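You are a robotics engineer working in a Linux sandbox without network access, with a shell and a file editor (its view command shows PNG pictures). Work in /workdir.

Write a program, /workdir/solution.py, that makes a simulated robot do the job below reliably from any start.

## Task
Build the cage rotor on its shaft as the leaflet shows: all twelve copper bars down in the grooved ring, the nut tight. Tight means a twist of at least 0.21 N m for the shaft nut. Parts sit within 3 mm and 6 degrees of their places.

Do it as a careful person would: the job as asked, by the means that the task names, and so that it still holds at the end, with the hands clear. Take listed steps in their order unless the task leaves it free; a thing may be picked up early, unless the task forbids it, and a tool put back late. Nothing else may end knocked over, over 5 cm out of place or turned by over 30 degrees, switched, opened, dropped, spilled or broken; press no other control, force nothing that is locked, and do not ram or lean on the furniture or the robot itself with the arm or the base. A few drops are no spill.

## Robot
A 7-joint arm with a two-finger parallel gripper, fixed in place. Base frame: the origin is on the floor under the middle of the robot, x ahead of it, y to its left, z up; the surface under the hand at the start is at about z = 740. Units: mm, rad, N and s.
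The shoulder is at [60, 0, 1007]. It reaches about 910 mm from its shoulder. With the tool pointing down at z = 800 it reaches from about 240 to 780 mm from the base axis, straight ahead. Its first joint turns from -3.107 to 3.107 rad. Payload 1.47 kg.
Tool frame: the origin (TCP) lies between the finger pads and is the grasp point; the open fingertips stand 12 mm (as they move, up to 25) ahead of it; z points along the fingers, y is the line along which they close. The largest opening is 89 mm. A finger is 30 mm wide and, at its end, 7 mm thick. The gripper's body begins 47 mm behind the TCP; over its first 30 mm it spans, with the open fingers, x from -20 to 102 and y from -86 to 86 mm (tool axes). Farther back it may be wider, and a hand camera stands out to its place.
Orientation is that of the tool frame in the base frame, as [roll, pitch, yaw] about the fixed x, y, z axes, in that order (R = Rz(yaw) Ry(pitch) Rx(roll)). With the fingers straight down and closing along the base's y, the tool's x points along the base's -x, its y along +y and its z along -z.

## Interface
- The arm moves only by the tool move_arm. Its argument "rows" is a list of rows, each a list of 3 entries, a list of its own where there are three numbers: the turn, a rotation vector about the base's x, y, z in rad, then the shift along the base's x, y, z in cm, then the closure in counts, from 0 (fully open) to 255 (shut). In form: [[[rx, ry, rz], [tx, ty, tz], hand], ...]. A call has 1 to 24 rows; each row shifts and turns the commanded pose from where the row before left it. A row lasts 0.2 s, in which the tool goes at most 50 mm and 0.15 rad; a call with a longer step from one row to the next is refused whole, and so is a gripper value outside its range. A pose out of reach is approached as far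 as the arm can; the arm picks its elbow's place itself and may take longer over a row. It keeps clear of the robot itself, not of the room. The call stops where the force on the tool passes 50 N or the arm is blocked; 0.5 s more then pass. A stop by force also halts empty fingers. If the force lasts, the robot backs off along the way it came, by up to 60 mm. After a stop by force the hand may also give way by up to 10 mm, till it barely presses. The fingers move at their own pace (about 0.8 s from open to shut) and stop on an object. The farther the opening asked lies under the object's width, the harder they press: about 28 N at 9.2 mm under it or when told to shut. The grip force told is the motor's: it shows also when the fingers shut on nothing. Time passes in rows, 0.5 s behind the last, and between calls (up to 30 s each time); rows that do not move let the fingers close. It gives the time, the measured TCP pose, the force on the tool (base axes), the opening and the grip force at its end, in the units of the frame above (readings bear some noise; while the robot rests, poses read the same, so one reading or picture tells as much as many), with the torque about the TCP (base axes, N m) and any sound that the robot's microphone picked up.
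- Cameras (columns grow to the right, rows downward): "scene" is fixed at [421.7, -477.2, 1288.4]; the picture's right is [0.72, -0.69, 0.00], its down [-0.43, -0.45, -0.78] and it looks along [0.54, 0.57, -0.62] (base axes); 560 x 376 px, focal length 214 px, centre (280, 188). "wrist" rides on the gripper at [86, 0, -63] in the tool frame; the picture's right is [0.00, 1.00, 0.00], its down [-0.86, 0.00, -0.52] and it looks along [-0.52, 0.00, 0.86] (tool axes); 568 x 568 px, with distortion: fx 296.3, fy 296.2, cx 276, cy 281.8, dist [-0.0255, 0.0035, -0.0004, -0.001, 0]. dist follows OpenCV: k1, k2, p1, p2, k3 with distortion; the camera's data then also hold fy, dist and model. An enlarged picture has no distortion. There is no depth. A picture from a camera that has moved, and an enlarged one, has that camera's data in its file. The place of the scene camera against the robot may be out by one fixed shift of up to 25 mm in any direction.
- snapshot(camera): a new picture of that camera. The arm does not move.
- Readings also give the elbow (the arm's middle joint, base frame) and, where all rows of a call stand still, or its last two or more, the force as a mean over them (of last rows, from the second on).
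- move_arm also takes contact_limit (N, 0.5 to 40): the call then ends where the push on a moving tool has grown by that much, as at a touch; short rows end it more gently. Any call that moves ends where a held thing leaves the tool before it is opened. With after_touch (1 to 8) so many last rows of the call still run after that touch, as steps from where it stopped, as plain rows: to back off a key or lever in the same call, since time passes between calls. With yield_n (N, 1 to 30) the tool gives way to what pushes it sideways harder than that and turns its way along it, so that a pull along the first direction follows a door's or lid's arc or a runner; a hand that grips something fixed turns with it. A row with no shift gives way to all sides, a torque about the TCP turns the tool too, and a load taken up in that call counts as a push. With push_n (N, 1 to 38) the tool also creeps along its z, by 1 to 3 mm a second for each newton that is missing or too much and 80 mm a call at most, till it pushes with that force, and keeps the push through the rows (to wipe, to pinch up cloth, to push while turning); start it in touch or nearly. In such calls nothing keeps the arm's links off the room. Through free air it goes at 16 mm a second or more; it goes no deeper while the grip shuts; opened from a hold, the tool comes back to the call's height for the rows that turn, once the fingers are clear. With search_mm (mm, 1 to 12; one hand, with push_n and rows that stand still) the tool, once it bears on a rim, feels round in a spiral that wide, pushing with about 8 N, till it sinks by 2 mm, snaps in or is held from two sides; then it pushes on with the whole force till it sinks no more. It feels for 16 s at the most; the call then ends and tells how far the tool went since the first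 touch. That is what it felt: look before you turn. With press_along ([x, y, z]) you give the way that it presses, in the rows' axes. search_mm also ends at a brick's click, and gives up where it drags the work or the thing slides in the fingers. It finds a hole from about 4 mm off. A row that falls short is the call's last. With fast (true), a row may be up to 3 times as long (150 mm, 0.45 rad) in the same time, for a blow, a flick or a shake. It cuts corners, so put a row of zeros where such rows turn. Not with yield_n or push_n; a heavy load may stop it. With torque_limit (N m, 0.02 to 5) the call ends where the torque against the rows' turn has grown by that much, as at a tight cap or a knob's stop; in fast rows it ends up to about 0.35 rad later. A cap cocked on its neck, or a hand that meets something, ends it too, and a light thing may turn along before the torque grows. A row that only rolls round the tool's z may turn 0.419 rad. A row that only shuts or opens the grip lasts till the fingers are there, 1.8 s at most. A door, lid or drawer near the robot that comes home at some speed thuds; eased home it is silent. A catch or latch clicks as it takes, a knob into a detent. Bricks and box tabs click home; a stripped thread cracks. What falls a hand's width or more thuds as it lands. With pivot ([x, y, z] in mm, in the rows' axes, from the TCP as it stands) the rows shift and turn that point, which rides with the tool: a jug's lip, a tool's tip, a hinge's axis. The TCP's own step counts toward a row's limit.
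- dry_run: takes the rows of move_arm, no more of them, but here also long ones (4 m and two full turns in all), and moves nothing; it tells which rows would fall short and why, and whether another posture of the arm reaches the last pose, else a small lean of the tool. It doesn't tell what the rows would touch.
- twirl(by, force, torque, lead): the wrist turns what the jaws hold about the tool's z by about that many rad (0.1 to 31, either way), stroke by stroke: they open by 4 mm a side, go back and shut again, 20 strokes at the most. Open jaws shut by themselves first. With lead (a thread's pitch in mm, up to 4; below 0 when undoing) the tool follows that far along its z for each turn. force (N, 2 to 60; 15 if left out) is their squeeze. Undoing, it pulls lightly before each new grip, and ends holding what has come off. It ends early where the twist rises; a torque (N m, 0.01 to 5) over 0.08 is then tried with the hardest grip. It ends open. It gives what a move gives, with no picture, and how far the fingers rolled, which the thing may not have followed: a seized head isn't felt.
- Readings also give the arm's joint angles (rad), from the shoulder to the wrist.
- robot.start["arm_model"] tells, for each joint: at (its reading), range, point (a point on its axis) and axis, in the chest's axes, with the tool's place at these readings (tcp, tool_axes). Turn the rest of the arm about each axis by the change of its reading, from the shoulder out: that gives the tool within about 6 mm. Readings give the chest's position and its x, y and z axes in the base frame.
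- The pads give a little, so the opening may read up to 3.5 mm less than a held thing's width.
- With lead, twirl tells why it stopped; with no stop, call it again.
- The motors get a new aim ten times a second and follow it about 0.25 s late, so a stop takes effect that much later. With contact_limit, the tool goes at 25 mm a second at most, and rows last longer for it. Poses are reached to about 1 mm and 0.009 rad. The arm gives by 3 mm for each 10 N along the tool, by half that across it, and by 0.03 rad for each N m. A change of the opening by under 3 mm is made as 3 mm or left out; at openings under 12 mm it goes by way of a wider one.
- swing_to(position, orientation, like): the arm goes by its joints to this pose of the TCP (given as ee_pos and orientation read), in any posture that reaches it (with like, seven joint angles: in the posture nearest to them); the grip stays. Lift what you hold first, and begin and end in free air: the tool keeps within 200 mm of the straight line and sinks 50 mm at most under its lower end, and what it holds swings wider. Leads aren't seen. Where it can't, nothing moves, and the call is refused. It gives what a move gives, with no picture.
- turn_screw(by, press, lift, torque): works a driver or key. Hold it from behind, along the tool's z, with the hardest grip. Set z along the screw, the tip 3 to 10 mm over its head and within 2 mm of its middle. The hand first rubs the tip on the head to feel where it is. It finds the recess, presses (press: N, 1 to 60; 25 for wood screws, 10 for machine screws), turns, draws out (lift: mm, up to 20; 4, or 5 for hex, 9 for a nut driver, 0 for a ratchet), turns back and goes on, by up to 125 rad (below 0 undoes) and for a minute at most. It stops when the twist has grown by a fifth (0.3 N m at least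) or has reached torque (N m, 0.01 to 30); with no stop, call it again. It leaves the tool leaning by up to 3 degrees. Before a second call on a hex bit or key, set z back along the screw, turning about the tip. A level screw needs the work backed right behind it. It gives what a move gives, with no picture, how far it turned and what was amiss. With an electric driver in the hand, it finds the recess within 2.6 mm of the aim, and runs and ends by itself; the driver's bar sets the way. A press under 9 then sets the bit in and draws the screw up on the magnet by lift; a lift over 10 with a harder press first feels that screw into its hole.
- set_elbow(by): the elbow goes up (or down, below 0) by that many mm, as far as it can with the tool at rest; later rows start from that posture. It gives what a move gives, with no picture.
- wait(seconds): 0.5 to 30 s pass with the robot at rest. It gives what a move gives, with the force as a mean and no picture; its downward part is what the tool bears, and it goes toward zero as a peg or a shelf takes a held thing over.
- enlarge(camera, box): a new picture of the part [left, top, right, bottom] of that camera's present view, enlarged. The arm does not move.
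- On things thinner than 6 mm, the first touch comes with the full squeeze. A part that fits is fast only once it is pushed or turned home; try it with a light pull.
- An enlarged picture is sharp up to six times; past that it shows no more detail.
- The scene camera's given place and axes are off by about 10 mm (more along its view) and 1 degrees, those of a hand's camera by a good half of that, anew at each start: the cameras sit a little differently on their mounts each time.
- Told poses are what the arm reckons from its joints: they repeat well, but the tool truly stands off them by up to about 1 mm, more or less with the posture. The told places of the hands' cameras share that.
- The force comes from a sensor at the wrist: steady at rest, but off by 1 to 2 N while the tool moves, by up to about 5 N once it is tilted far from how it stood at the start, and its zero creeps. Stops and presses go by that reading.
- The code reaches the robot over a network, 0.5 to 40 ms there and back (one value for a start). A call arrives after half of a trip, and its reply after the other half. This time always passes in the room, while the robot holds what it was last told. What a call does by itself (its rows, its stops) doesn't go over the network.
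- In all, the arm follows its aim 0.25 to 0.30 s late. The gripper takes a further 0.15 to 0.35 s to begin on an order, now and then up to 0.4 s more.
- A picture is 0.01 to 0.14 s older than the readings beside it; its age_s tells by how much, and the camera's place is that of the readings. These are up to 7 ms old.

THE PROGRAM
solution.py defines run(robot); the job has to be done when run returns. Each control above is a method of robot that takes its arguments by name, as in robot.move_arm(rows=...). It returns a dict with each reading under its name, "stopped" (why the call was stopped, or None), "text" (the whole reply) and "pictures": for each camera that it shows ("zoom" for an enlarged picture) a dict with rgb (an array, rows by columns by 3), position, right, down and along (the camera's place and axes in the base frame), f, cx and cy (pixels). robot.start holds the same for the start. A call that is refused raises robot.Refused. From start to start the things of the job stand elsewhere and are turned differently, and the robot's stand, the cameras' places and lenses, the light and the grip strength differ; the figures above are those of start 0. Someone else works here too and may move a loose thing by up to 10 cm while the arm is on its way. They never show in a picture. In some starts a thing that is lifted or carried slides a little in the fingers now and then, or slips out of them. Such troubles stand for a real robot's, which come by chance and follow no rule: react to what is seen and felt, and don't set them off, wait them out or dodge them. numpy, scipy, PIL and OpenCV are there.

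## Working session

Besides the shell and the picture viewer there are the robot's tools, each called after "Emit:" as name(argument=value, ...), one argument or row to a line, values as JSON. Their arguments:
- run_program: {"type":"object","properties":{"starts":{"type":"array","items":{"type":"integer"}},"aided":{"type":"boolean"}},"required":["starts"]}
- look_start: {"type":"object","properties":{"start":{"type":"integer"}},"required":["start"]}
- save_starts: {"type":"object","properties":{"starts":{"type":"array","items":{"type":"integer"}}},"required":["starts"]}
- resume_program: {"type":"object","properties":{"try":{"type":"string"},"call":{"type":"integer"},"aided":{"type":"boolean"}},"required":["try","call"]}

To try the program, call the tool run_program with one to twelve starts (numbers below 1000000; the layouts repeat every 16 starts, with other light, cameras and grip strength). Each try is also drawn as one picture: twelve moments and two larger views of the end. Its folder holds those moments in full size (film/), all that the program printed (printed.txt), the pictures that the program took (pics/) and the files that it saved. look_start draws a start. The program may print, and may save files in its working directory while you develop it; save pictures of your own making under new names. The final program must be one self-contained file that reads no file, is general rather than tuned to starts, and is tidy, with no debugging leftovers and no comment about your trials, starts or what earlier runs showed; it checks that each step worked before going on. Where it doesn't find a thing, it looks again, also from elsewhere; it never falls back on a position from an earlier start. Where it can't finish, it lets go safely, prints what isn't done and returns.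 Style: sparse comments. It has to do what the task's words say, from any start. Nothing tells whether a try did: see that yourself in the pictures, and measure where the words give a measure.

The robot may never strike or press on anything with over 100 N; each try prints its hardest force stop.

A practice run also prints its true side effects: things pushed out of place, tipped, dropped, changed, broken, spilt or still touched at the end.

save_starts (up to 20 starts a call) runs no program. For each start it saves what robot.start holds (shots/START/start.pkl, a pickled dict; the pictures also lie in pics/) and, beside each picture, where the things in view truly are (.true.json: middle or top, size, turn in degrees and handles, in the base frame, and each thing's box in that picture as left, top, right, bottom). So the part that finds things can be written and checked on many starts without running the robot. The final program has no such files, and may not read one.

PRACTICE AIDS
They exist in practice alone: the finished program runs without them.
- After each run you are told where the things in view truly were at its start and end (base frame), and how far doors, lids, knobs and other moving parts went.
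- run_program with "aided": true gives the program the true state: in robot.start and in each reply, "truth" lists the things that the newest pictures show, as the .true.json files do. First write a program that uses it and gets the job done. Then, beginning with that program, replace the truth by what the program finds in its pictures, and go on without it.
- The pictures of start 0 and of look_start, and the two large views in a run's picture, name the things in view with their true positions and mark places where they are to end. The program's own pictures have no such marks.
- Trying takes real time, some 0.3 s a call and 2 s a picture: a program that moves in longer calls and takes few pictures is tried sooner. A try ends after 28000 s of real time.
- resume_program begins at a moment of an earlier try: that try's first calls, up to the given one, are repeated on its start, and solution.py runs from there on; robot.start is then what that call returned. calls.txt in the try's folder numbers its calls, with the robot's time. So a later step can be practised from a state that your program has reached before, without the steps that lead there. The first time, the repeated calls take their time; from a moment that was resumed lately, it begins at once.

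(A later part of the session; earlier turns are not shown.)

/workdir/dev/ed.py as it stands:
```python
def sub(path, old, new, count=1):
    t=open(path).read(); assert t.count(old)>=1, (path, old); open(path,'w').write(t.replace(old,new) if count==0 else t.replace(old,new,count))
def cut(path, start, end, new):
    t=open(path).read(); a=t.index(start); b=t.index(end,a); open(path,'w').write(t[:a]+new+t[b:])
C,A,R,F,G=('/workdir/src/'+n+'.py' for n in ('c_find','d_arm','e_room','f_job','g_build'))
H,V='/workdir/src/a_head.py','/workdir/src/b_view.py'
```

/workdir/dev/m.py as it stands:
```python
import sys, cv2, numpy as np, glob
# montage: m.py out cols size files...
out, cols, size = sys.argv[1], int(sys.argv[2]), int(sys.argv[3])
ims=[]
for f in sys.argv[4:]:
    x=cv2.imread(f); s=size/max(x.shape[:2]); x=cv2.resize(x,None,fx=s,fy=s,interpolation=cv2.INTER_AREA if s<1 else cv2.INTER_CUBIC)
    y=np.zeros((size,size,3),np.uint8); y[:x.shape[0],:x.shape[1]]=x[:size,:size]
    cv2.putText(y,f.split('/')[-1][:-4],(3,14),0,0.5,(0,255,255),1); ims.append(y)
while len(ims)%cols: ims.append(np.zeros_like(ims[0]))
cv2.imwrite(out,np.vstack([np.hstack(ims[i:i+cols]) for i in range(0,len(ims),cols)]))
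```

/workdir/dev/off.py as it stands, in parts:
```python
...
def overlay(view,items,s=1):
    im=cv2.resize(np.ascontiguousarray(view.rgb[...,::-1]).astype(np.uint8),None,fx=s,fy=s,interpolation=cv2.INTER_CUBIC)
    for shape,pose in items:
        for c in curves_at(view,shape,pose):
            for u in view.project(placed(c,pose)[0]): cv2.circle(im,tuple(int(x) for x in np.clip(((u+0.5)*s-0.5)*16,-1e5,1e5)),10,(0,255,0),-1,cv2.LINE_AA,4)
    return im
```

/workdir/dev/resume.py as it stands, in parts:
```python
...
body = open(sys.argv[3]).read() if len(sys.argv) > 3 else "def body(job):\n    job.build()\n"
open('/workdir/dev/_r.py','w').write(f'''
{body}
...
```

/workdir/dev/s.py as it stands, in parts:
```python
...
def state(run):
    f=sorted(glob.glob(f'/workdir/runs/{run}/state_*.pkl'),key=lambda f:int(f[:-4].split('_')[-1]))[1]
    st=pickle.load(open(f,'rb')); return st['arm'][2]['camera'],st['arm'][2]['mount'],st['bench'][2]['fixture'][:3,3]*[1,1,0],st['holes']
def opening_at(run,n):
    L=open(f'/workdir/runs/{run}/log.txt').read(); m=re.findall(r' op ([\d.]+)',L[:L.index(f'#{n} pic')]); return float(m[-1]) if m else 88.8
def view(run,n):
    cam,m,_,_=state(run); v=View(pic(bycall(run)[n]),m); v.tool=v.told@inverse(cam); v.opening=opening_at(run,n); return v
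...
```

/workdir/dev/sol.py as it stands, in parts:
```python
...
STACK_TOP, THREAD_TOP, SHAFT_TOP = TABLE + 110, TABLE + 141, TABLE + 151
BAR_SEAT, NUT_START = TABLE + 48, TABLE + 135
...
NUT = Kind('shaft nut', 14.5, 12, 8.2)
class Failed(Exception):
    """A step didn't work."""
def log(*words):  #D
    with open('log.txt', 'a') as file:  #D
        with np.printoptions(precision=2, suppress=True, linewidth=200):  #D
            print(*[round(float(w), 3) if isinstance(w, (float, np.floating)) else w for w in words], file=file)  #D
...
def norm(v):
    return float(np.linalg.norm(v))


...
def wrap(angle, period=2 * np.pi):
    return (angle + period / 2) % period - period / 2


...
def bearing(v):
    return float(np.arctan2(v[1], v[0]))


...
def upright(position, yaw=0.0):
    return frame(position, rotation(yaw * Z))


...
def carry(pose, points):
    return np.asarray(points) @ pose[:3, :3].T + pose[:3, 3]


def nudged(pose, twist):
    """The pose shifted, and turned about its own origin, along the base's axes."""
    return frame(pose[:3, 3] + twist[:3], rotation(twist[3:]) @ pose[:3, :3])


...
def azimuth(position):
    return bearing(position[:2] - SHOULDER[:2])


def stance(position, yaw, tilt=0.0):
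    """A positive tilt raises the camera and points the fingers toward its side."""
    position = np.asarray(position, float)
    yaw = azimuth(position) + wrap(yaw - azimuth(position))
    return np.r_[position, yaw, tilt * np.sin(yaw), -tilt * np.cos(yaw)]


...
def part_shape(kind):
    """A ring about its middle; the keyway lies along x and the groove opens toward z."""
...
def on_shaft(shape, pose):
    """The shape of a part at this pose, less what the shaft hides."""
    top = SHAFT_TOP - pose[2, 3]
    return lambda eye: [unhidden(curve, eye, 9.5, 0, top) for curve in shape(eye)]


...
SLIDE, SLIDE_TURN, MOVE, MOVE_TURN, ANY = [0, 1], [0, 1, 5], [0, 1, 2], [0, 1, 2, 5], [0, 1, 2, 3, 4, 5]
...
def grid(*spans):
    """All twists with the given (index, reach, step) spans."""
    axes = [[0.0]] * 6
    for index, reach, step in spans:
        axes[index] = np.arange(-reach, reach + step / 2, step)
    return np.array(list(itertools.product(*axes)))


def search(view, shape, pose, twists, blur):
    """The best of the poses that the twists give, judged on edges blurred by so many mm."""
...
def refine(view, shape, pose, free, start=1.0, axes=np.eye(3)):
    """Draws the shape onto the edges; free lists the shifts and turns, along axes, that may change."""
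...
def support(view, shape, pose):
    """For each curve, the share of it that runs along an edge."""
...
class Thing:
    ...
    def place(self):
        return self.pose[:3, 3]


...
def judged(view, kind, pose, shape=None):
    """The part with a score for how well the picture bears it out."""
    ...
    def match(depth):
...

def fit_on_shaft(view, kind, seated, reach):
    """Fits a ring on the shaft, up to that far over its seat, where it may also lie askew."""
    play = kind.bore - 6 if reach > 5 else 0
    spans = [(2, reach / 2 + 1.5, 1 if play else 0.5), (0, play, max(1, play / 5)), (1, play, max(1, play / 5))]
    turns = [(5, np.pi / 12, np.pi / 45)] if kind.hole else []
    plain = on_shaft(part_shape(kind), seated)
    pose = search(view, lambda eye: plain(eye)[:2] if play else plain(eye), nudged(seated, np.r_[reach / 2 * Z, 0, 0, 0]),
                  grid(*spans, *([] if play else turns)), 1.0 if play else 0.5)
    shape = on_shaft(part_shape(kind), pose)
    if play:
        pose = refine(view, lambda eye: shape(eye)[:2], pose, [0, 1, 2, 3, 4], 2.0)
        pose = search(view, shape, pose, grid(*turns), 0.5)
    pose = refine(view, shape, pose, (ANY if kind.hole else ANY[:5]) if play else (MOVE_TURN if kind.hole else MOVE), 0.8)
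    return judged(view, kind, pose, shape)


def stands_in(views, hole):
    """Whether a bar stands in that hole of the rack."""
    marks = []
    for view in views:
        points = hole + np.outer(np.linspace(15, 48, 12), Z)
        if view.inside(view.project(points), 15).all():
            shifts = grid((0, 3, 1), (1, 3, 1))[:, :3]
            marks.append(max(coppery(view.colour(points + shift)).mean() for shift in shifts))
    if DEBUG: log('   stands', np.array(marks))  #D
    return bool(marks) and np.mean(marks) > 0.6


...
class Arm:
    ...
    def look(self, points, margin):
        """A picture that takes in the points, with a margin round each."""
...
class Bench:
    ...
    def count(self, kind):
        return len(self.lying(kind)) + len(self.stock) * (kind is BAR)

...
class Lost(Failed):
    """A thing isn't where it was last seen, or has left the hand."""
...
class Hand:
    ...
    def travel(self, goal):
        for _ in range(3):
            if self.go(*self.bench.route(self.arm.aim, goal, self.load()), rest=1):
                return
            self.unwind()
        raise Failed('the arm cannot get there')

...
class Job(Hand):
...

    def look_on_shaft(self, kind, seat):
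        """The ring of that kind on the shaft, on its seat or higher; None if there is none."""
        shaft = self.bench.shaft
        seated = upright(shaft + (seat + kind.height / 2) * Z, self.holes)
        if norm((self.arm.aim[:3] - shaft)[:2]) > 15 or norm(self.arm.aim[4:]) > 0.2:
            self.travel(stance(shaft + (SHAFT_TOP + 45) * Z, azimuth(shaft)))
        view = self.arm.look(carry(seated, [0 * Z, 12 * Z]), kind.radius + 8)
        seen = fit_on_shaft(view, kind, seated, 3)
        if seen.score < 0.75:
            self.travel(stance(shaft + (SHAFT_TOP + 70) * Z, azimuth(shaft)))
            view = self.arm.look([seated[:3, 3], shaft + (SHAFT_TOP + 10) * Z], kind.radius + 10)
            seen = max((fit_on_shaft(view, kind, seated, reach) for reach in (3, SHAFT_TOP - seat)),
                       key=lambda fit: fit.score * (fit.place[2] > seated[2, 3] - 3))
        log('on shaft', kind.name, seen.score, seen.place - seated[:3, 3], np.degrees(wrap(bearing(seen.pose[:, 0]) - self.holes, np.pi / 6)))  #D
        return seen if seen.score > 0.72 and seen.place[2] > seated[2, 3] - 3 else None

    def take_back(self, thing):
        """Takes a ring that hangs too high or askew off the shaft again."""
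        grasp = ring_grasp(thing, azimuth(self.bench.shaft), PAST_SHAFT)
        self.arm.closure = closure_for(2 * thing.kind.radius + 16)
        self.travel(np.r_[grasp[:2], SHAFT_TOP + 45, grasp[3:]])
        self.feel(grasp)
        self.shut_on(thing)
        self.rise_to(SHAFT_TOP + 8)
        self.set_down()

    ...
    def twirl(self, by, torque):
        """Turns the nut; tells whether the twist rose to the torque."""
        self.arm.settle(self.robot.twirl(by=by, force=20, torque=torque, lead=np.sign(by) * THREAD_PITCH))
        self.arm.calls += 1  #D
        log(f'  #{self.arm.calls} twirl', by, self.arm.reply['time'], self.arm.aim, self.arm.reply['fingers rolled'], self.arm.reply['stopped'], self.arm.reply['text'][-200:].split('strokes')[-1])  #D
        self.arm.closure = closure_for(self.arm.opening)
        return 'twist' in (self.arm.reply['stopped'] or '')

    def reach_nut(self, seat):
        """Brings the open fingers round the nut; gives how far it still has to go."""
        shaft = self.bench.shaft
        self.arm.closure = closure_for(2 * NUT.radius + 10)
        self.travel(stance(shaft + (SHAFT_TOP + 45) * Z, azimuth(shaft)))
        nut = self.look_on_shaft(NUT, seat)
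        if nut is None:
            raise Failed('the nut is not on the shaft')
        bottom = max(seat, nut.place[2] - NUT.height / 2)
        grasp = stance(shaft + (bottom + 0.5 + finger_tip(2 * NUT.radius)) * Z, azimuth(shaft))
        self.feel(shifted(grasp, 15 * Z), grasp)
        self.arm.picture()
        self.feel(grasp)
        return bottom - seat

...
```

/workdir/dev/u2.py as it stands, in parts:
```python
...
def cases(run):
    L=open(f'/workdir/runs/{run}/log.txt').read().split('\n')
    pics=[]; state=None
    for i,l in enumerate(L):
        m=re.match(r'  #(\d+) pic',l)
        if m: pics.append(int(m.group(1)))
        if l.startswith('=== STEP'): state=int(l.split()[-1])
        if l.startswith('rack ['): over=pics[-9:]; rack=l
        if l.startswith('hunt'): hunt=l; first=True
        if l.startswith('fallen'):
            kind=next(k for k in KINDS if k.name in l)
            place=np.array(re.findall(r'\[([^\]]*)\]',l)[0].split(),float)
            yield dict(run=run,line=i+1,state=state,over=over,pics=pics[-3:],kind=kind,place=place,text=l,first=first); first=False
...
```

```bash
cd /workdir; python3 dev/m.py /tmp/m.png 6 300 $(for s in 17 19 22 27; do ls runs/016_start$s/pics/*zoom.png | tail -3; done); for s in 16 17 18 19 20 21 22 23 24 25 26 27; do echo == $s; awk '/=== STEP 21/{f=1} f' runs/016_start$s/log.txt | grep -E "on shaft|twirl" | cut -c1-230; done
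```

```text
== 16
on shaft shaft nut 0.99 [ 0.68 -0.32 10.64] 0.159
  #437 twirl 24 684.2 [675.7  -79.8  898.    -3.09   0.02   0.  ] 18.675 None : 7
on shaft shaft nut 0.961 [ 0.83 -0.38  6.75] 0.0
  #444 twirl 24 757.9 [675.8  -80.1  894.1   -3.1    0.01   0.  ] 18.675 None : 7
on shaft shaft nut 0.934 [ 0.52 -0.03  1.84] 0.0
  #451 twirl 13.701 783.8 [675.9 -80.2 893.1  -0.2  -0.   -0. ] 0.908 the twist at the wrist rose to the torque asked for : 2
on shaft shaft nut 0.97 [ 0.64 -0.18  2.11] 0.0
  #458 twirl 3 807.6 [675.6  -80.9  893.8   -1.04   0.     0.01] 3.002 None : 3
  #459 twirl 4 829.8 [675.6  -80.3  893.7   -1.88   0.01   0.01] 3.997 None : 3
on shaft shaft nut 0.986 [ 0.8  -0.39  1.9 ] 0.0
  #466 twirl 3 856.3 [675.5  -79.6  893.4   -1.04   0.     0.01] 3.002 None : 3
  #467 twirl 4 891.7 [676.1  -80.6  893.6   -0.64   0.01   0.01] 2.688 the twist at the wrist rose to the torque asked for : 5
== 17
on shaft shaft nut 0.696 [1.81 0.28 5.98] -0.577
== 18
on shaft shaft nut 0.931 [ 1.36 -0.41 11.3 ] -0.059
  #383 twirl 24 628.5 [574.9  -80.5  899.4   -2.77   0.     0.  ] 18.326 None : 7
on shaft shaft nut 0.945 [ 1.64 -0.17  7.53] 0.0
  #390 twirl 24 703.2 [574.5  -80.5  896.7   -2.95   0.     0.01] 18.5 None : 7
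on shaft shaft nut 0.97 [ 1.67 -0.37  3.11] 0.0
  #397 twirl 19.041 739.0 [574.8  -80.3  895.     0.04   0.     0.  ] 2.845 the twist at the wrist rose to the torque asked for : 4
on shaft shaft nut 0.963 [ 1.37 -0.3   2.42] 0.0
  #404 twirl 3 765.3 [574.9  -79.8  892.9   -2.44   0.    -0.  ] 3.002 None : 3
  #405 twirl 4 789.0 [574.8  -80.4  893.     0.85   0.    -0.  ] 0.576 the twist at the wrist rose to the torque asked for : 3
== 19
on shaft shaft nut 0.645 [-1.73  1.79 -2.8 ] 9.341
== 20
on shaft shaft nut 0.974 [ 0.62 -0.91 11.14] -0.084
  #394 twirl 24 648.9 [574.4  -80.2  898.8   -2.95   0.01  -0.  ] 18.5 None : 7
on shaft shaft nut 0.965 [ 0.67 -0.78  6.71] -0.0
  #401 twirl 24 723.6 [575.1  -80.2  895.1   -2.96   0.02   0.01] 18.5 None : 7
on shaft shaft nut 1.0 [ 0.57 -0.76  2.2 ] -0.0
  #408 twirl 15.222 749.3 [574.9  -79.7  893.5   -0.41  -0.     0.  ] 0.89 the twist at the wrist rose to the torque asked for : 2
on shaft shaft nut 0.887 [ 0.87 -0.84  2.33] -0.0
  #415 twirl 3 770.3 [575.6  -80.1  894.4   -0.06  -0.    -0.  ] 0.803 the twist at the wrist rose to the torque asked for : 2
  #416 twirl 4 783.3 [575.8  -80.2  894.3   -0.09  -0.    -0.  ] 0.017 the twist at the wrist rose to the torque asked for : 2
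== 21
on shaft shaft nut 0.974 [ 0.72 -0.18 11.01] 0.0
  #400 twirl 24 643.2 [ 575.3  -179.8   897.1    -3.13   -0.01   -0.  ] 18.5 None : 7
on shaft shaft nut 0.961 [ 0.55 -0.2   6.26] 0.0
  #407 twirl 24 717.6 [ 575.5  -180.1   892.2    -3.56   -0.01   -0.  ] 19.024 None : 7
on shaft shaft nut 0.969 [ 0.47 -0.08  1.83] 0.0
  #414 twirl 13.682 741.7 [ 575.5  -180.4   892.9    -0.98    0.     -0.  ] 0.367 the twist at the wrist rose to the torque asked for : 2
on shaft shaft nut 0.958 [ 0.57 -0.21  1.68] 0.0
  #421 twirl 3 767.6 [ 574.8  -180.2   892.9    -2.65    0.     -0.  ] 3.002 None : 3
  #422 twirl 4 781.8 [ 575.1  -180.    892.8    -3.34   -0.     -0.  ] 0.593 the twist at the wrist rose to the torque asked for : 2
== 22
on shaft shaft nut 0.715 [1.79 0.69 5.37] -1.727
== 23
on shaft shaft nut 0.969 [ 0.5  -0.46 10.9 ] 0.112
  #386 twirl 24 630.3 [ 525.4  -180.2   898.8    -3.17   -0.      0.  ] 18.5 None : 7
on shaft shaft nut 0.965 [ 0.49 -0.18  6.64] 0.0
  #393 twirl 24 703.9 [ 524.5  -179.9   894.     -3.16    0.01   -0.01] 18.5 None : 7
on shaft shaft nut 0.969 [ 0.45 -0.5   2.05] 0.0
  #400 twirl 14.566 730.9 [ 525.1  -179.8   892.6    -0.93    0.      0.  ] 1.309 the twist at the wrist rose to the torque asked for : 2
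on shaft shaft nut 0.912 [ 0.59 -0.15  2.02] 0.0
  #407 twirl 3 751.4 [ 525.   -179.8   892.8    -0.91   -0.01   -0.  ] 0.524 the twist at the wrist rose to the torque asked for : 2
  #408 twirl 4 786.6 [ 525.4  -180.1   892.9    -0.19   -0.     -0.01] 2.321 the twist at the wrist rose to the torque asked for : 5
== 24
on shaft shaft nut 0.987 [ 0.82 -0.39 11.24] 0.0
  #392 twirl 24 622.8 [ 524.8  -180.    900.     -2.99    0.     -0.01] 18.326 None : 7
on shaft shaft nut 0.97 [ 0.85 -0.17  6.66] 0.0
  #399 twirl 24 695.9 [ 525.3  -180.1   893.7    -3.17    0.01    0.01] 18.5 None : 7
on shaft shaft nut 0.935 [ 0.67 -0.3   2.18] 0.0
  #406 twirl 15.146 743.4 [ 525.   -179.7   893.1    -0.21   -0.01    0.  ] 5.986 the twist at the wrist rose to the torque asked for : 5
on shaft shaft nut 0.939 [ 0.8  -0.47  1.89] 0.0
  #413 twirl 3 767.2 [ 524.8  -180.7   893.1    -1.27    0.01   -0.  ] 3.002 None : 3
  #414 twirl 4 781.7 [ 524.5  -180.9   893.     -1.78    0.01   -0.  ] 0.524 the twist at the wrist rose to the torque asked for : 2
== 25
on shaft shaft nut 0.931 [ 0.89 -0.37 10.9 ] 0.119
  #402 twirl 24 629.9 [525.5  -80.1  896.8   -2.97  -0.    -0.  ] 18.5 None : 7
on shaft shaft nut 0.966 [ 0.96 -0.27  6.8 ] 0.0
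  #409 twirl 24 702.3 [524.9  -79.8  894.5   -2.8   -0.01  -0.01] 18.326 None : 7
on shaft shaft nut 0.974 [ 0.78 -0.09  2.09] 0.0
  #416 twirl 14.76 736.5 [525.4 -80.  892.7   0.2  -0.    0. ] 2.653 the twist at the wrist rose to the torque asked for : 4
on shaft shaft nut 0.922 [ 0.76 -0.28  2.  ] 0.0
  #423 twirl 3 762.2 [525.3  -79.8  892.6   -2.34   0.     0.  ] 3.002 None : 3
  #424 twirl 4 786.2 [525.   -80.1  893.1    0.15   0.     0.01] 0.559 the twist at the wrist rose to the torque asked for : 3
== 26
on shaft shaft nut 0.986 [ 2.1  -0.74 14.08] 6.265
  #413 twirl 24 666.6 [ 574.7  -180.3   901.7    -3.13    0.     -0.  ] 18.5 None : 7
on shaft shaft nut 0.961 [ 0.6  -0.21  6.46] 0.0
  #420 twirl 24 739.7 [ 574.9  -180.6   894.6    -3.58    0.     -0.01] 19.024 None : 7
on shaft shaft nut 0.927 [ 0.65 -0.39  2.27] 0.0
  #427 twirl 15.502 766.1 [ 574.6  -180.4   893.6    -0.29   -0.01   -0.  ] 0.838 the twist at the wrist rose to the torque asked for : 2
on shaft shaft nut 0.964 [ 0.81 -0.32  2.33] 0.0
  #434 twirl 3 782.5 [ 574.8  -180.1   893.7    -3.34    0.     -0.  ] 3.002 None : 2
  #435 twirl 4 803.7 [ 574.9  -180.2   893.9     0.06   -0.      0.  ] 0.14 the twist at the wrist rose to the torque asked for : 2
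== 27
on shaft shaft nut 0.616 [ 0.2   0.21 -0.81] -0.0
```

View /tmp/m.png

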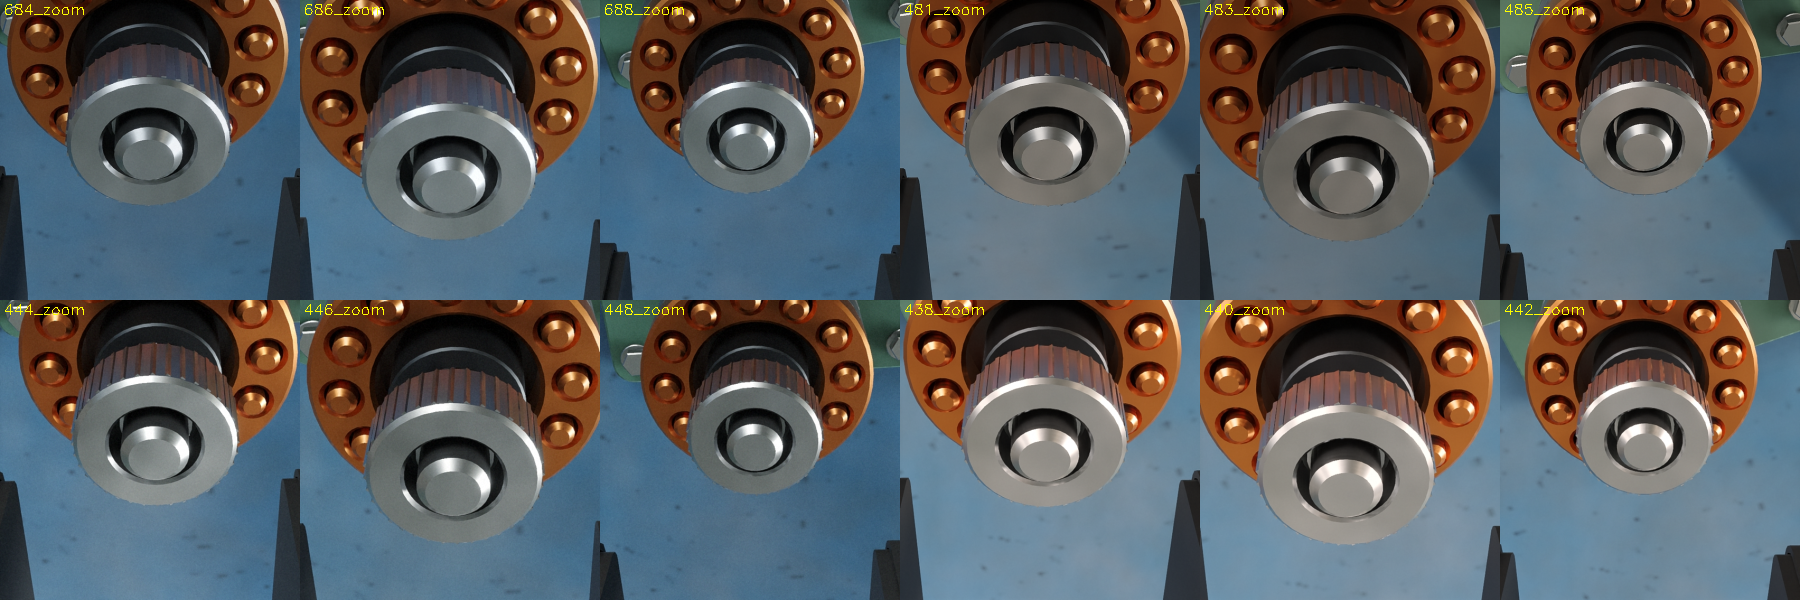

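```bash
cd /workdir; cat > dev/v1.py <<'E'
from s import *
import re
ims=[]
for s in range(16,28):
    run=f'016_start{s}'; shaft,holes=state(run)[2:]
    L=open(f'/workdir/runs/{run}/log.txt').read(); L=L[L.index('=== STEP 21'):]
    ns=[int(x) for x in re.findall(r'#(\d+) pic',L)][:2]
    for n in ns:
        v=view(run,n); w=upright(shaft+(866+6)*Z,holes); out=[]
        shape=on_shaft(part_shape(NUT),w)
        pose=search(v,shape,nudged(w,np.r_[12*Z,0,0,0]),grid((2,14,0.5)),0.5)
        shape=on_shaft(part_shape(NUT),pose); p0=pose
        pose=refine(v,shape,pose,MOVE,0.8)
        t=judged(v,NUT,pose,shape)
        print(s,n,p0[2,3]-w[2,3],round(t.score,2),t.place-w[:3,3],support(v,shape,pose))
        if s in (17,19,22,27): ims.append(cv2.resize(overlay(v,[(shape,pose)]),(450,450)))
cv2.imwrite('/tmp/m.png',np.vstack([np.hstack(ims[:4]),np.hstack(ims[4:])]))
E
cd dev; python3 v1.py; cat ../runs/016_start16/calls.txt | tail -8; ls ../runs/016_start16 | head -40
```

```text
16 431 9.5 0.97 [ 0.19 -0.27 10.41] [0.99 0.97]
16 433 9.0 0.97 [ 0.49 -0.28 10.41] [1.   0.97]
17 635 9.5 0.95 [ 0.59  0.08 10.57] [0.94 0.97]
17 637 9.5 0.92 [ 0.77 -0.13 10.9 ] [0.97 0.9 ]
18 377 9.0 0.96 [ 1.01 -0.24 10.97] [0.96 0.97]
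18 379 8.5 0.97 [ 1.21 -0.41 11.15] [0.99 0.97]
19 440 9.5 0.97 [ 0.36 -0.09 10.3 ] [0.97 0.97]
19 442 9.5 0.91 [ 0.39  0.11 10.43] [0.93 0.9 ]
20 388 9.5 0.95 [ 0.52 -0.58 10.46] [0.94 0.97]
20 390 9.5 0.96 [ 0.33 -0.87 10.7 ] [0.96 0.97]
21 394 9.5 0.9 [ 0.35 -0.   10.3 ] [0.92 0.9 ]
21 396 9.5 0.91 [ 0.27 -0.11 10.45] [0.9  0.93]
22 403 9.0 0.85 [ 0.95 -0.33 10.85] [0.81 1.  ]
22 405 9.0 0.89 [ 0.89 -0.14 10.97] [0.88 0.93]
23 380 9.0 0.98 [ 0.12 -0.26  9.85] [0.97 1.  ]
23 382 9.5 0.98 [ 0.13 -0.34 10.3 ] [0.97 1.  ]
24 386 10.0 0.89 [ 0.07 -0.15 10.21] [0.99 0.86]
24 388 9.5 0.94 [ 0.17 -0.23 10.25] [0.99 0.93]
25 396 9.5 0.9 [ 0.35  0.07 10.07] [0.89 0.93]
25 398 9.0 0.92 [ 0.43 -0.28 10.2 ] [0.92 0.93]
26 407 9.0 0.93 [ 0.44 -0.27 10.28] [0.93 0.93]
26 409 9.0 0.96 [ 0.32 -0.24 10.38] [0.96 0.97]
27 398 9.5 0.97 [ 0.47 -0.1  10.36] [0.97 0.97]
27 400 9.5 0.92 [ 0.4  -0.1  10.42] [0.99 0.9 ]
462 834.3 s enlarge
463 836.9 s move_arm
464 836.9 s enlarge
465 837.9 s move_arm
466 856.3 s twirl
467 891.7 s twirl
468 892.8 s move_arm
469 893.8 s move_arm
calls.txt
film
film.png
log.txt
pics
printed.txt
solution.py
state_0.pkl
state_124.pkl
state_164.pkl
state_181.pkl
state_197.pkl
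state_213.pkl
state_229.pkl
state_245.pkl
state_25.pkl
state_261.pkl
state_277.pkl
state_293.pkl
state_309.pkl
state_325.pkl
state_341.pkl
state_357.pkl
state_373.pkl
state_401.pkl
state_429.pkl
state_49.pkl
state_67.pkl
state_89.pkl
```

View /tmp/m.png

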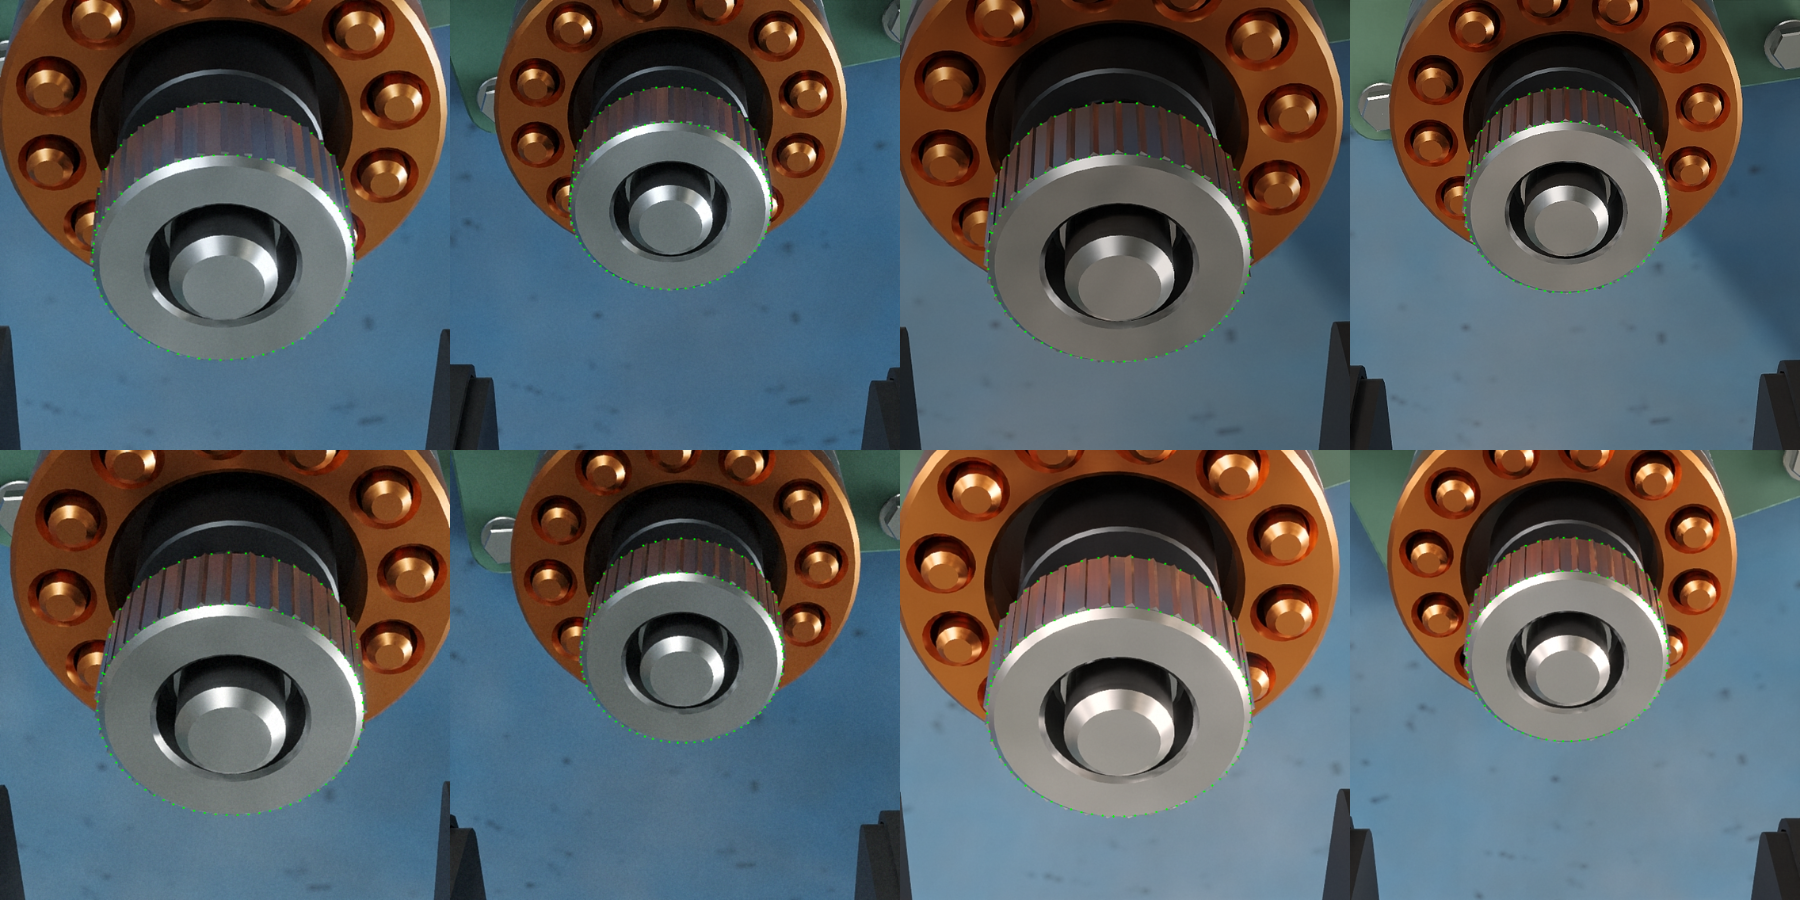

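```bash
cd /workdir; cp -r src dev/src_1330; cat > /tmp/e.py <<'E'
import sys; sys.path.insert(0,'/workdir/dev')
from ed import *
cut(C,'def fit_on_shaft(','def stands_in(','''def hole_turns(kind):
    return [(5, np.pi / 12, np.pi / 45)] if kind.hole else []


def fit_on_shaft(view, kind, seated, reach):
    """Fits a ring that sits squarely on the shaft, up to that far over its seat."""
    twists = grid((2, reach / 2 + 1.5, 0.5), *hole_turns(kind))
    pose = search(view, on_shaft(part_shape(kind), seated), nudged(seated, np.r_[reach / 2 * Z, 0, 0, 0]), twists, 0.5)
    shape = on_shaft(part_shape(kind), pose)
    return judged(view, kind, refine(view, shape, pose, MOVE_TURN if kind.hole else MOVE, 0.8), shape)


def fit_askew(view, kind, seated, reach):
    """Fits a ring that hangs on the shaft in any way, up to that far over its seat."""
    play, shape = kind.bore - 6, on_shaft(part_shape(kind), seated)
    twists = grid((2, reach / 2 + 1.5, 1), (0, play, max(1, play / 5)), (1, play, max(1, play / 5)))
    pose = search(view, lambda eye: shape(eye)[:2], nudged(seated, np.r_[reach / 2 * Z, 0, 0, 0]), twists, 1.0)
    shape = on_shaft(part_shape(kind), pose)
    pose = refine(view, lambda eye: shape(eye)[:2], pose, ANY[:5], 2.0)
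    pose = search(view, shape, pose, grid(*hole_turns(kind)), 0.5)
    return judged(view, kind, refine(view, shape, pose, ANY if kind.hole else ANY[:5], 0.8), shape)


''')
cut(G,'    def look_on_shaft(','    def take_back(','''    def look_on_shaft(self, kind, seat, reach=3):
        """The ring of that kind on the shaft, likely within that reach over its seat; None if there is none."""
        shaft = self.bench.shaft
        seated = upright(shaft + (seat + kind.height / 2) * Z, self.holes)

        def fits():
            if norm((self.arm.aim[:3] - shaft)[:2]) > 15 or norm(self.arm.aim[4:]) > 0.2:
                self.travel(stance(shaft + (SHAFT_TOP + 45) * Z, azimuth(shaft)))
            yield fit_on_shaft(self.arm.look(carry(seated, [0 * Z, 12 * Z]), kind.radius + 8), kind, seated, reach)
            for turn in (0, 2):
                self.travel(stance(shaft + (SHAFT_TOP + 70) * Z, azimuth(shaft) + turn))
                view = self.arm.look([seated[:3, 3], shaft + (SHAFT_TOP + 10) * Z], kind.radius + 10)
                square, askew = (fit(view, kind, seated, SHAFT_TOP - seat) for fit in (fit_on_shaft, fit_askew))
                yield from (askew, square) if askew.score > square.score + 0.15 else (square, askew)

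        for seen in fits():
            log('on shaft', kind.name, seen.score, seen.place - seated[:3, 3], np.degrees(wrap(bearing(seen.pose[:, 0]) - self.holes, np.pi / 6)))  #D
            if seen.score > 0.74 and seen.place[2] > seated[2, 3] - 3:
                return seen
        return None

''')
sub(G,"""        nut = self.look_on_shaft(NUT, seat)
        if nut is None:
            raise Failed('the nut is not on the shaft')
""","""        nut = self.look_on_shaft(NUT, seat, NUT_START - seat + 3)
        if nut is None:
            raise Lost('the nut is not on the shaft')
""")
sub(G,"self.arm.reply['text'][-200:].split('strokes')[-1])","self.arm.reply['text'][-200:].split('strokes')[-1], [l for l in self.arm.reply['text'].split('\\n') if 'sound' in l or 'crack' in l or 'hear' in l])")
E
python3 /tmp/e.py; cat > dev/stat.py <<'E'
import re,sys,glob,numpy as np,collections
runs=sorted(glob.glob(f'/workdir/runs/{sys.argv[1]}_start*'))
S=collections.defaultdict(list)
for r in runs:
    for i,l in enumerate(open(r+'/log.txt')):
        tag=r.split('start')[-1]+':'+str(i)
        if m:=re.match(r'on shaft (\w+ \w+) ([\d.]+)',l): S['on shaft '+m[1]].append((float(m[2]),tag))
        elif m:=re.match(r'in hand (\w+ \w+) ([-\d.]+)',l): S['in hand '+m[1]].append((float(m[2]),tag))
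        elif m:=re.match(r'flat (\w+ \w+) .*\] ([\d.]+)',l): S['flat '+m[1]].append((float(m[2]),tag))
        elif m:=re.match(r'bar in hole \d+ ([\d.]+) ([-\d.]+)',l): S['bar in hole'].append((float(m[1]),tag)); S['bar in hole -height'].append((-float(m[2]),tag)); S['bar in hole height'].append((float(m[2]),tag))
        elif m:=re.match(r'bar \d+ \[.*?\] ([\d.]+)',l): S['rack bar'].append((float(m[1]),tag))
        elif m:=re.match(r'   keyway \[ *([-\d.]+) +([-\d.]+)',l): S['keyway margin'].append((round(float(m[1])-float(m[2]),2),tag))
        elif m:=re.match(r'leaflet ([\d.]+)',l): S['leaflet'].append((float(m[1]),tag))
        elif l.startswith('rack'):
            for k,s in re.findall(r"\('(\w+)', \[.*?\], ([\d.]+)\)",l): S['survey '+k].append((float(s),tag))
for k,v in sorted(S.items()): v.sort(); print(k,len(v),'median',v[len(v)//2][0],' '.join(f'{a}@{b}' for a,b in v[:6]))
for r in runs:
    L=open(r+'/log.txt').read()
    print(r.split('/')[-1],'TOUCH',L.count('TOUCH'),'UNWIND',L.count('UNWIND'),'SLIDE',L.count('SLIDE'),'setdown',L.count('set down'),'hunt',L.count('hunt'),'LOST',re.findall(r'LOST (.*)',L),'t',re.findall(r' t(\d+) mv',L)[-1])
E
python3 dev/stat.py 016
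```

```text
bar in hole 152 median 0.958 0.075@17:434 0.075@17:630 0.079@17:484 0.088@17:357 0.134@17:633 0.152@17:487
bar in hole -height 152 median -0.611 -56.292@17:633 -56.139@17:487 -55.961@17:360 -34.661@17:437 -3.904@17:434 -3.81@17:484
bar in hole height 152 median 0.62 -2.396@17:357 -2.339@21:511 -1.925@27:294 -1.473@19:457 -0.129@16:559 -0.128@16:513
flat drilled ring 26 median 1.0 0.985@16:570 0.991@27:515 0.995@16:565 0.995@17:853 0.995@19:560 0.995@20:530
flat grooved ring 28 median 0.961 0.009@26:86 0.867@25:42 0.883@24:48 0.896@16:46 0.93@17:46 0.932@27:48
flat lamination pack 114 median 0.944 0.904@22:88 0.909@22:154 0.927@22:122 0.928@19:235 0.931@19:182 0.939@20:107
flat shaft nut 32 median 0.979 0.906@19:653 0.906@26:594 0.917@22:574 0.927@18:558 0.927@24:555 0.938@24:560
flat spacer collar 34 median 0.99 0.922@16:596 0.938@23:518 0.938@26:568 0.95@17:893 0.953@18:532 0.953@22:548
in hand copper bar 296 median 0.985 0.64@23:451 0.66@23:474 0.759@25:531 0.761@25:508 0.778@17:831 0.806@27:451
in hand drilled ring 25 median 0.963 0.9@22:532 0.917@17:862 0.926@17:858 0.929@22:536 0.934@24:517 0.944@18:520
in hand grooved ring 59 median 0.982 0.852@24:77 0.861@18:68 0.925@17:68 0.925@22:69 0.926@16:68 0.931@18:64
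in hand lamination pack 153 median 0.935 0.833@18:212 0.842@16:276 0.851@17:228 0.853@18:94 0.862@22:168 0.87@17:224
in hand shaft nut 28 median 0.877 0.812@21:599 0.822@22:607 0.831@16:645 0.837@25:615 0.839@19:663 0.848@22:583
in hand spacer collar 28 median 0.871 0.728@17:907 0.748@17:903 0.772@22:562 0.791@18:546 0.792@19:641 0.806@22:558
keyway margin 114 median 2.14 0.3@17:120 0.56@17:152 0.59@20:227 0.6@16:181 0.92@24:197 0.94@20:108
leaflet 12 median 1.0 1.0@16:35 1.0@17:35 1.0@18:35 1.0@19:35 1.0@20:35 1.0@21:35
on shaft drilled ring 12 median 0.932 0.85@22:542 0.853@25:568 0.878@17:868 0.88@27:530 0.898@20:545 0.927@24:523
on shaft grooved ring 12 median 0.945 0.884@18:75 0.914@25:107 0.918@19:75 0.927@21:87 0.933@20:95 0.934@22:76
on shaft lamination pack 50 median 0.989 0.371@17:193 0.377@22:98 0.897@21:152 0.919@18:140 0.92@16:282 0.926@22:206
on shaft shaft nut 49 median 0.958 0.616@27:611 0.645@19:679 0.696@17:945 0.715@22:619 0.886@18:578 0.887@20:628
on shaft spacer collar 12 median 1.0 0.8@17:913 0.8@19:647 0.819@24:549 0.85@18:552 0.975@22:568 1.0@16:630
rack bar 145 median 0.951 0.362@27:466 0.872@18:273 0.896@21:492 0.899@18:388 0.903@22:313 0.903@22:405
survey drill 22 median 1.0 0.99@16:36 1.0@17:206 1.0@17:36 1.0@17:373 1.0@17:412 1.0@17:450
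survey groov 13 median 1.0 0.97@16:36 1.0@17:36 1.0@18:36 1.0@19:36 1.0@20:36 1.0@21:36
survey lamin 59 median 0.96 0.93@16:36 0.93@22:36 0.94@18:36 0.94@19:36 0.94@19:36 0.94@19:36
survey shaft 26 median 1.0 0.76@17:373 0.76@17:500 0.82@17:412 0.94@24:36 1.0@16:36 1.0@17:206
survey space 23 median 0.99 0.91@16:36 0.94@17:373 0.95@17:206 0.96@17:36 0.96@17:412 0.96@17:450
016_start16 TOUCH 8 UNWIND 1 SLIDE 0 setdown 4 hunt 0 LOST [] t 894
016_start17 TOUCH 13 UNWIND 6 SLIDE 7 setdown 3 hunt 5 LOST ['the lamination pack has left the hand', 'the copper bar has left the hand'] t 944
016_start18 TOUCH 0 UNWIND 1 SLIDE 0 setdown 1 hunt 0 LOST [] t 791
016_start19 TOUCH 0 UNWIND 1 SLIDE 0 setdown 3 hunt 0 LOST ['the lamination pack has left the hand', 'the spacer collar has left the hand'] t 646
016_start20 TOUCH 1 UNWIND 1 SLIDE 0 setdown 2 hunt 0 LOST [] t 785
016_start21 TOUCH 6 UNWIND 1 SLIDE 0 setdown 1 hunt 0 LOST [] t 784
016_start22 TOUCH 0 UNWIND 2 SLIDE 0 setdown 1 hunt 0 LOST ['the lamination pack has left the hand'] t 610
016_start23 TOUCH 2 UNWIND 1 SLIDE 0 setdown 1 hunt 0 LOST [] t 788
016_start24 TOUCH 3 UNWIND 1 SLIDE 0 setdown 1 hunt 0 LOST [] t 784
016_start25 TOUCH 11 UNWIND 1 SLIDE 0 setdown 0 hunt 0 LOST [] t 788
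016_start26 TOUCH 0 UNWIND 2 SLIDE 3 setdown 0 hunt 0 LOST ['the grooved ring is not where it was'] t 806
016_start27 TOUCH 2 UNWIND 2 SLIDE 0 setdown 1 hunt 0 LOST ['a bar is not where it was'] t 587
```

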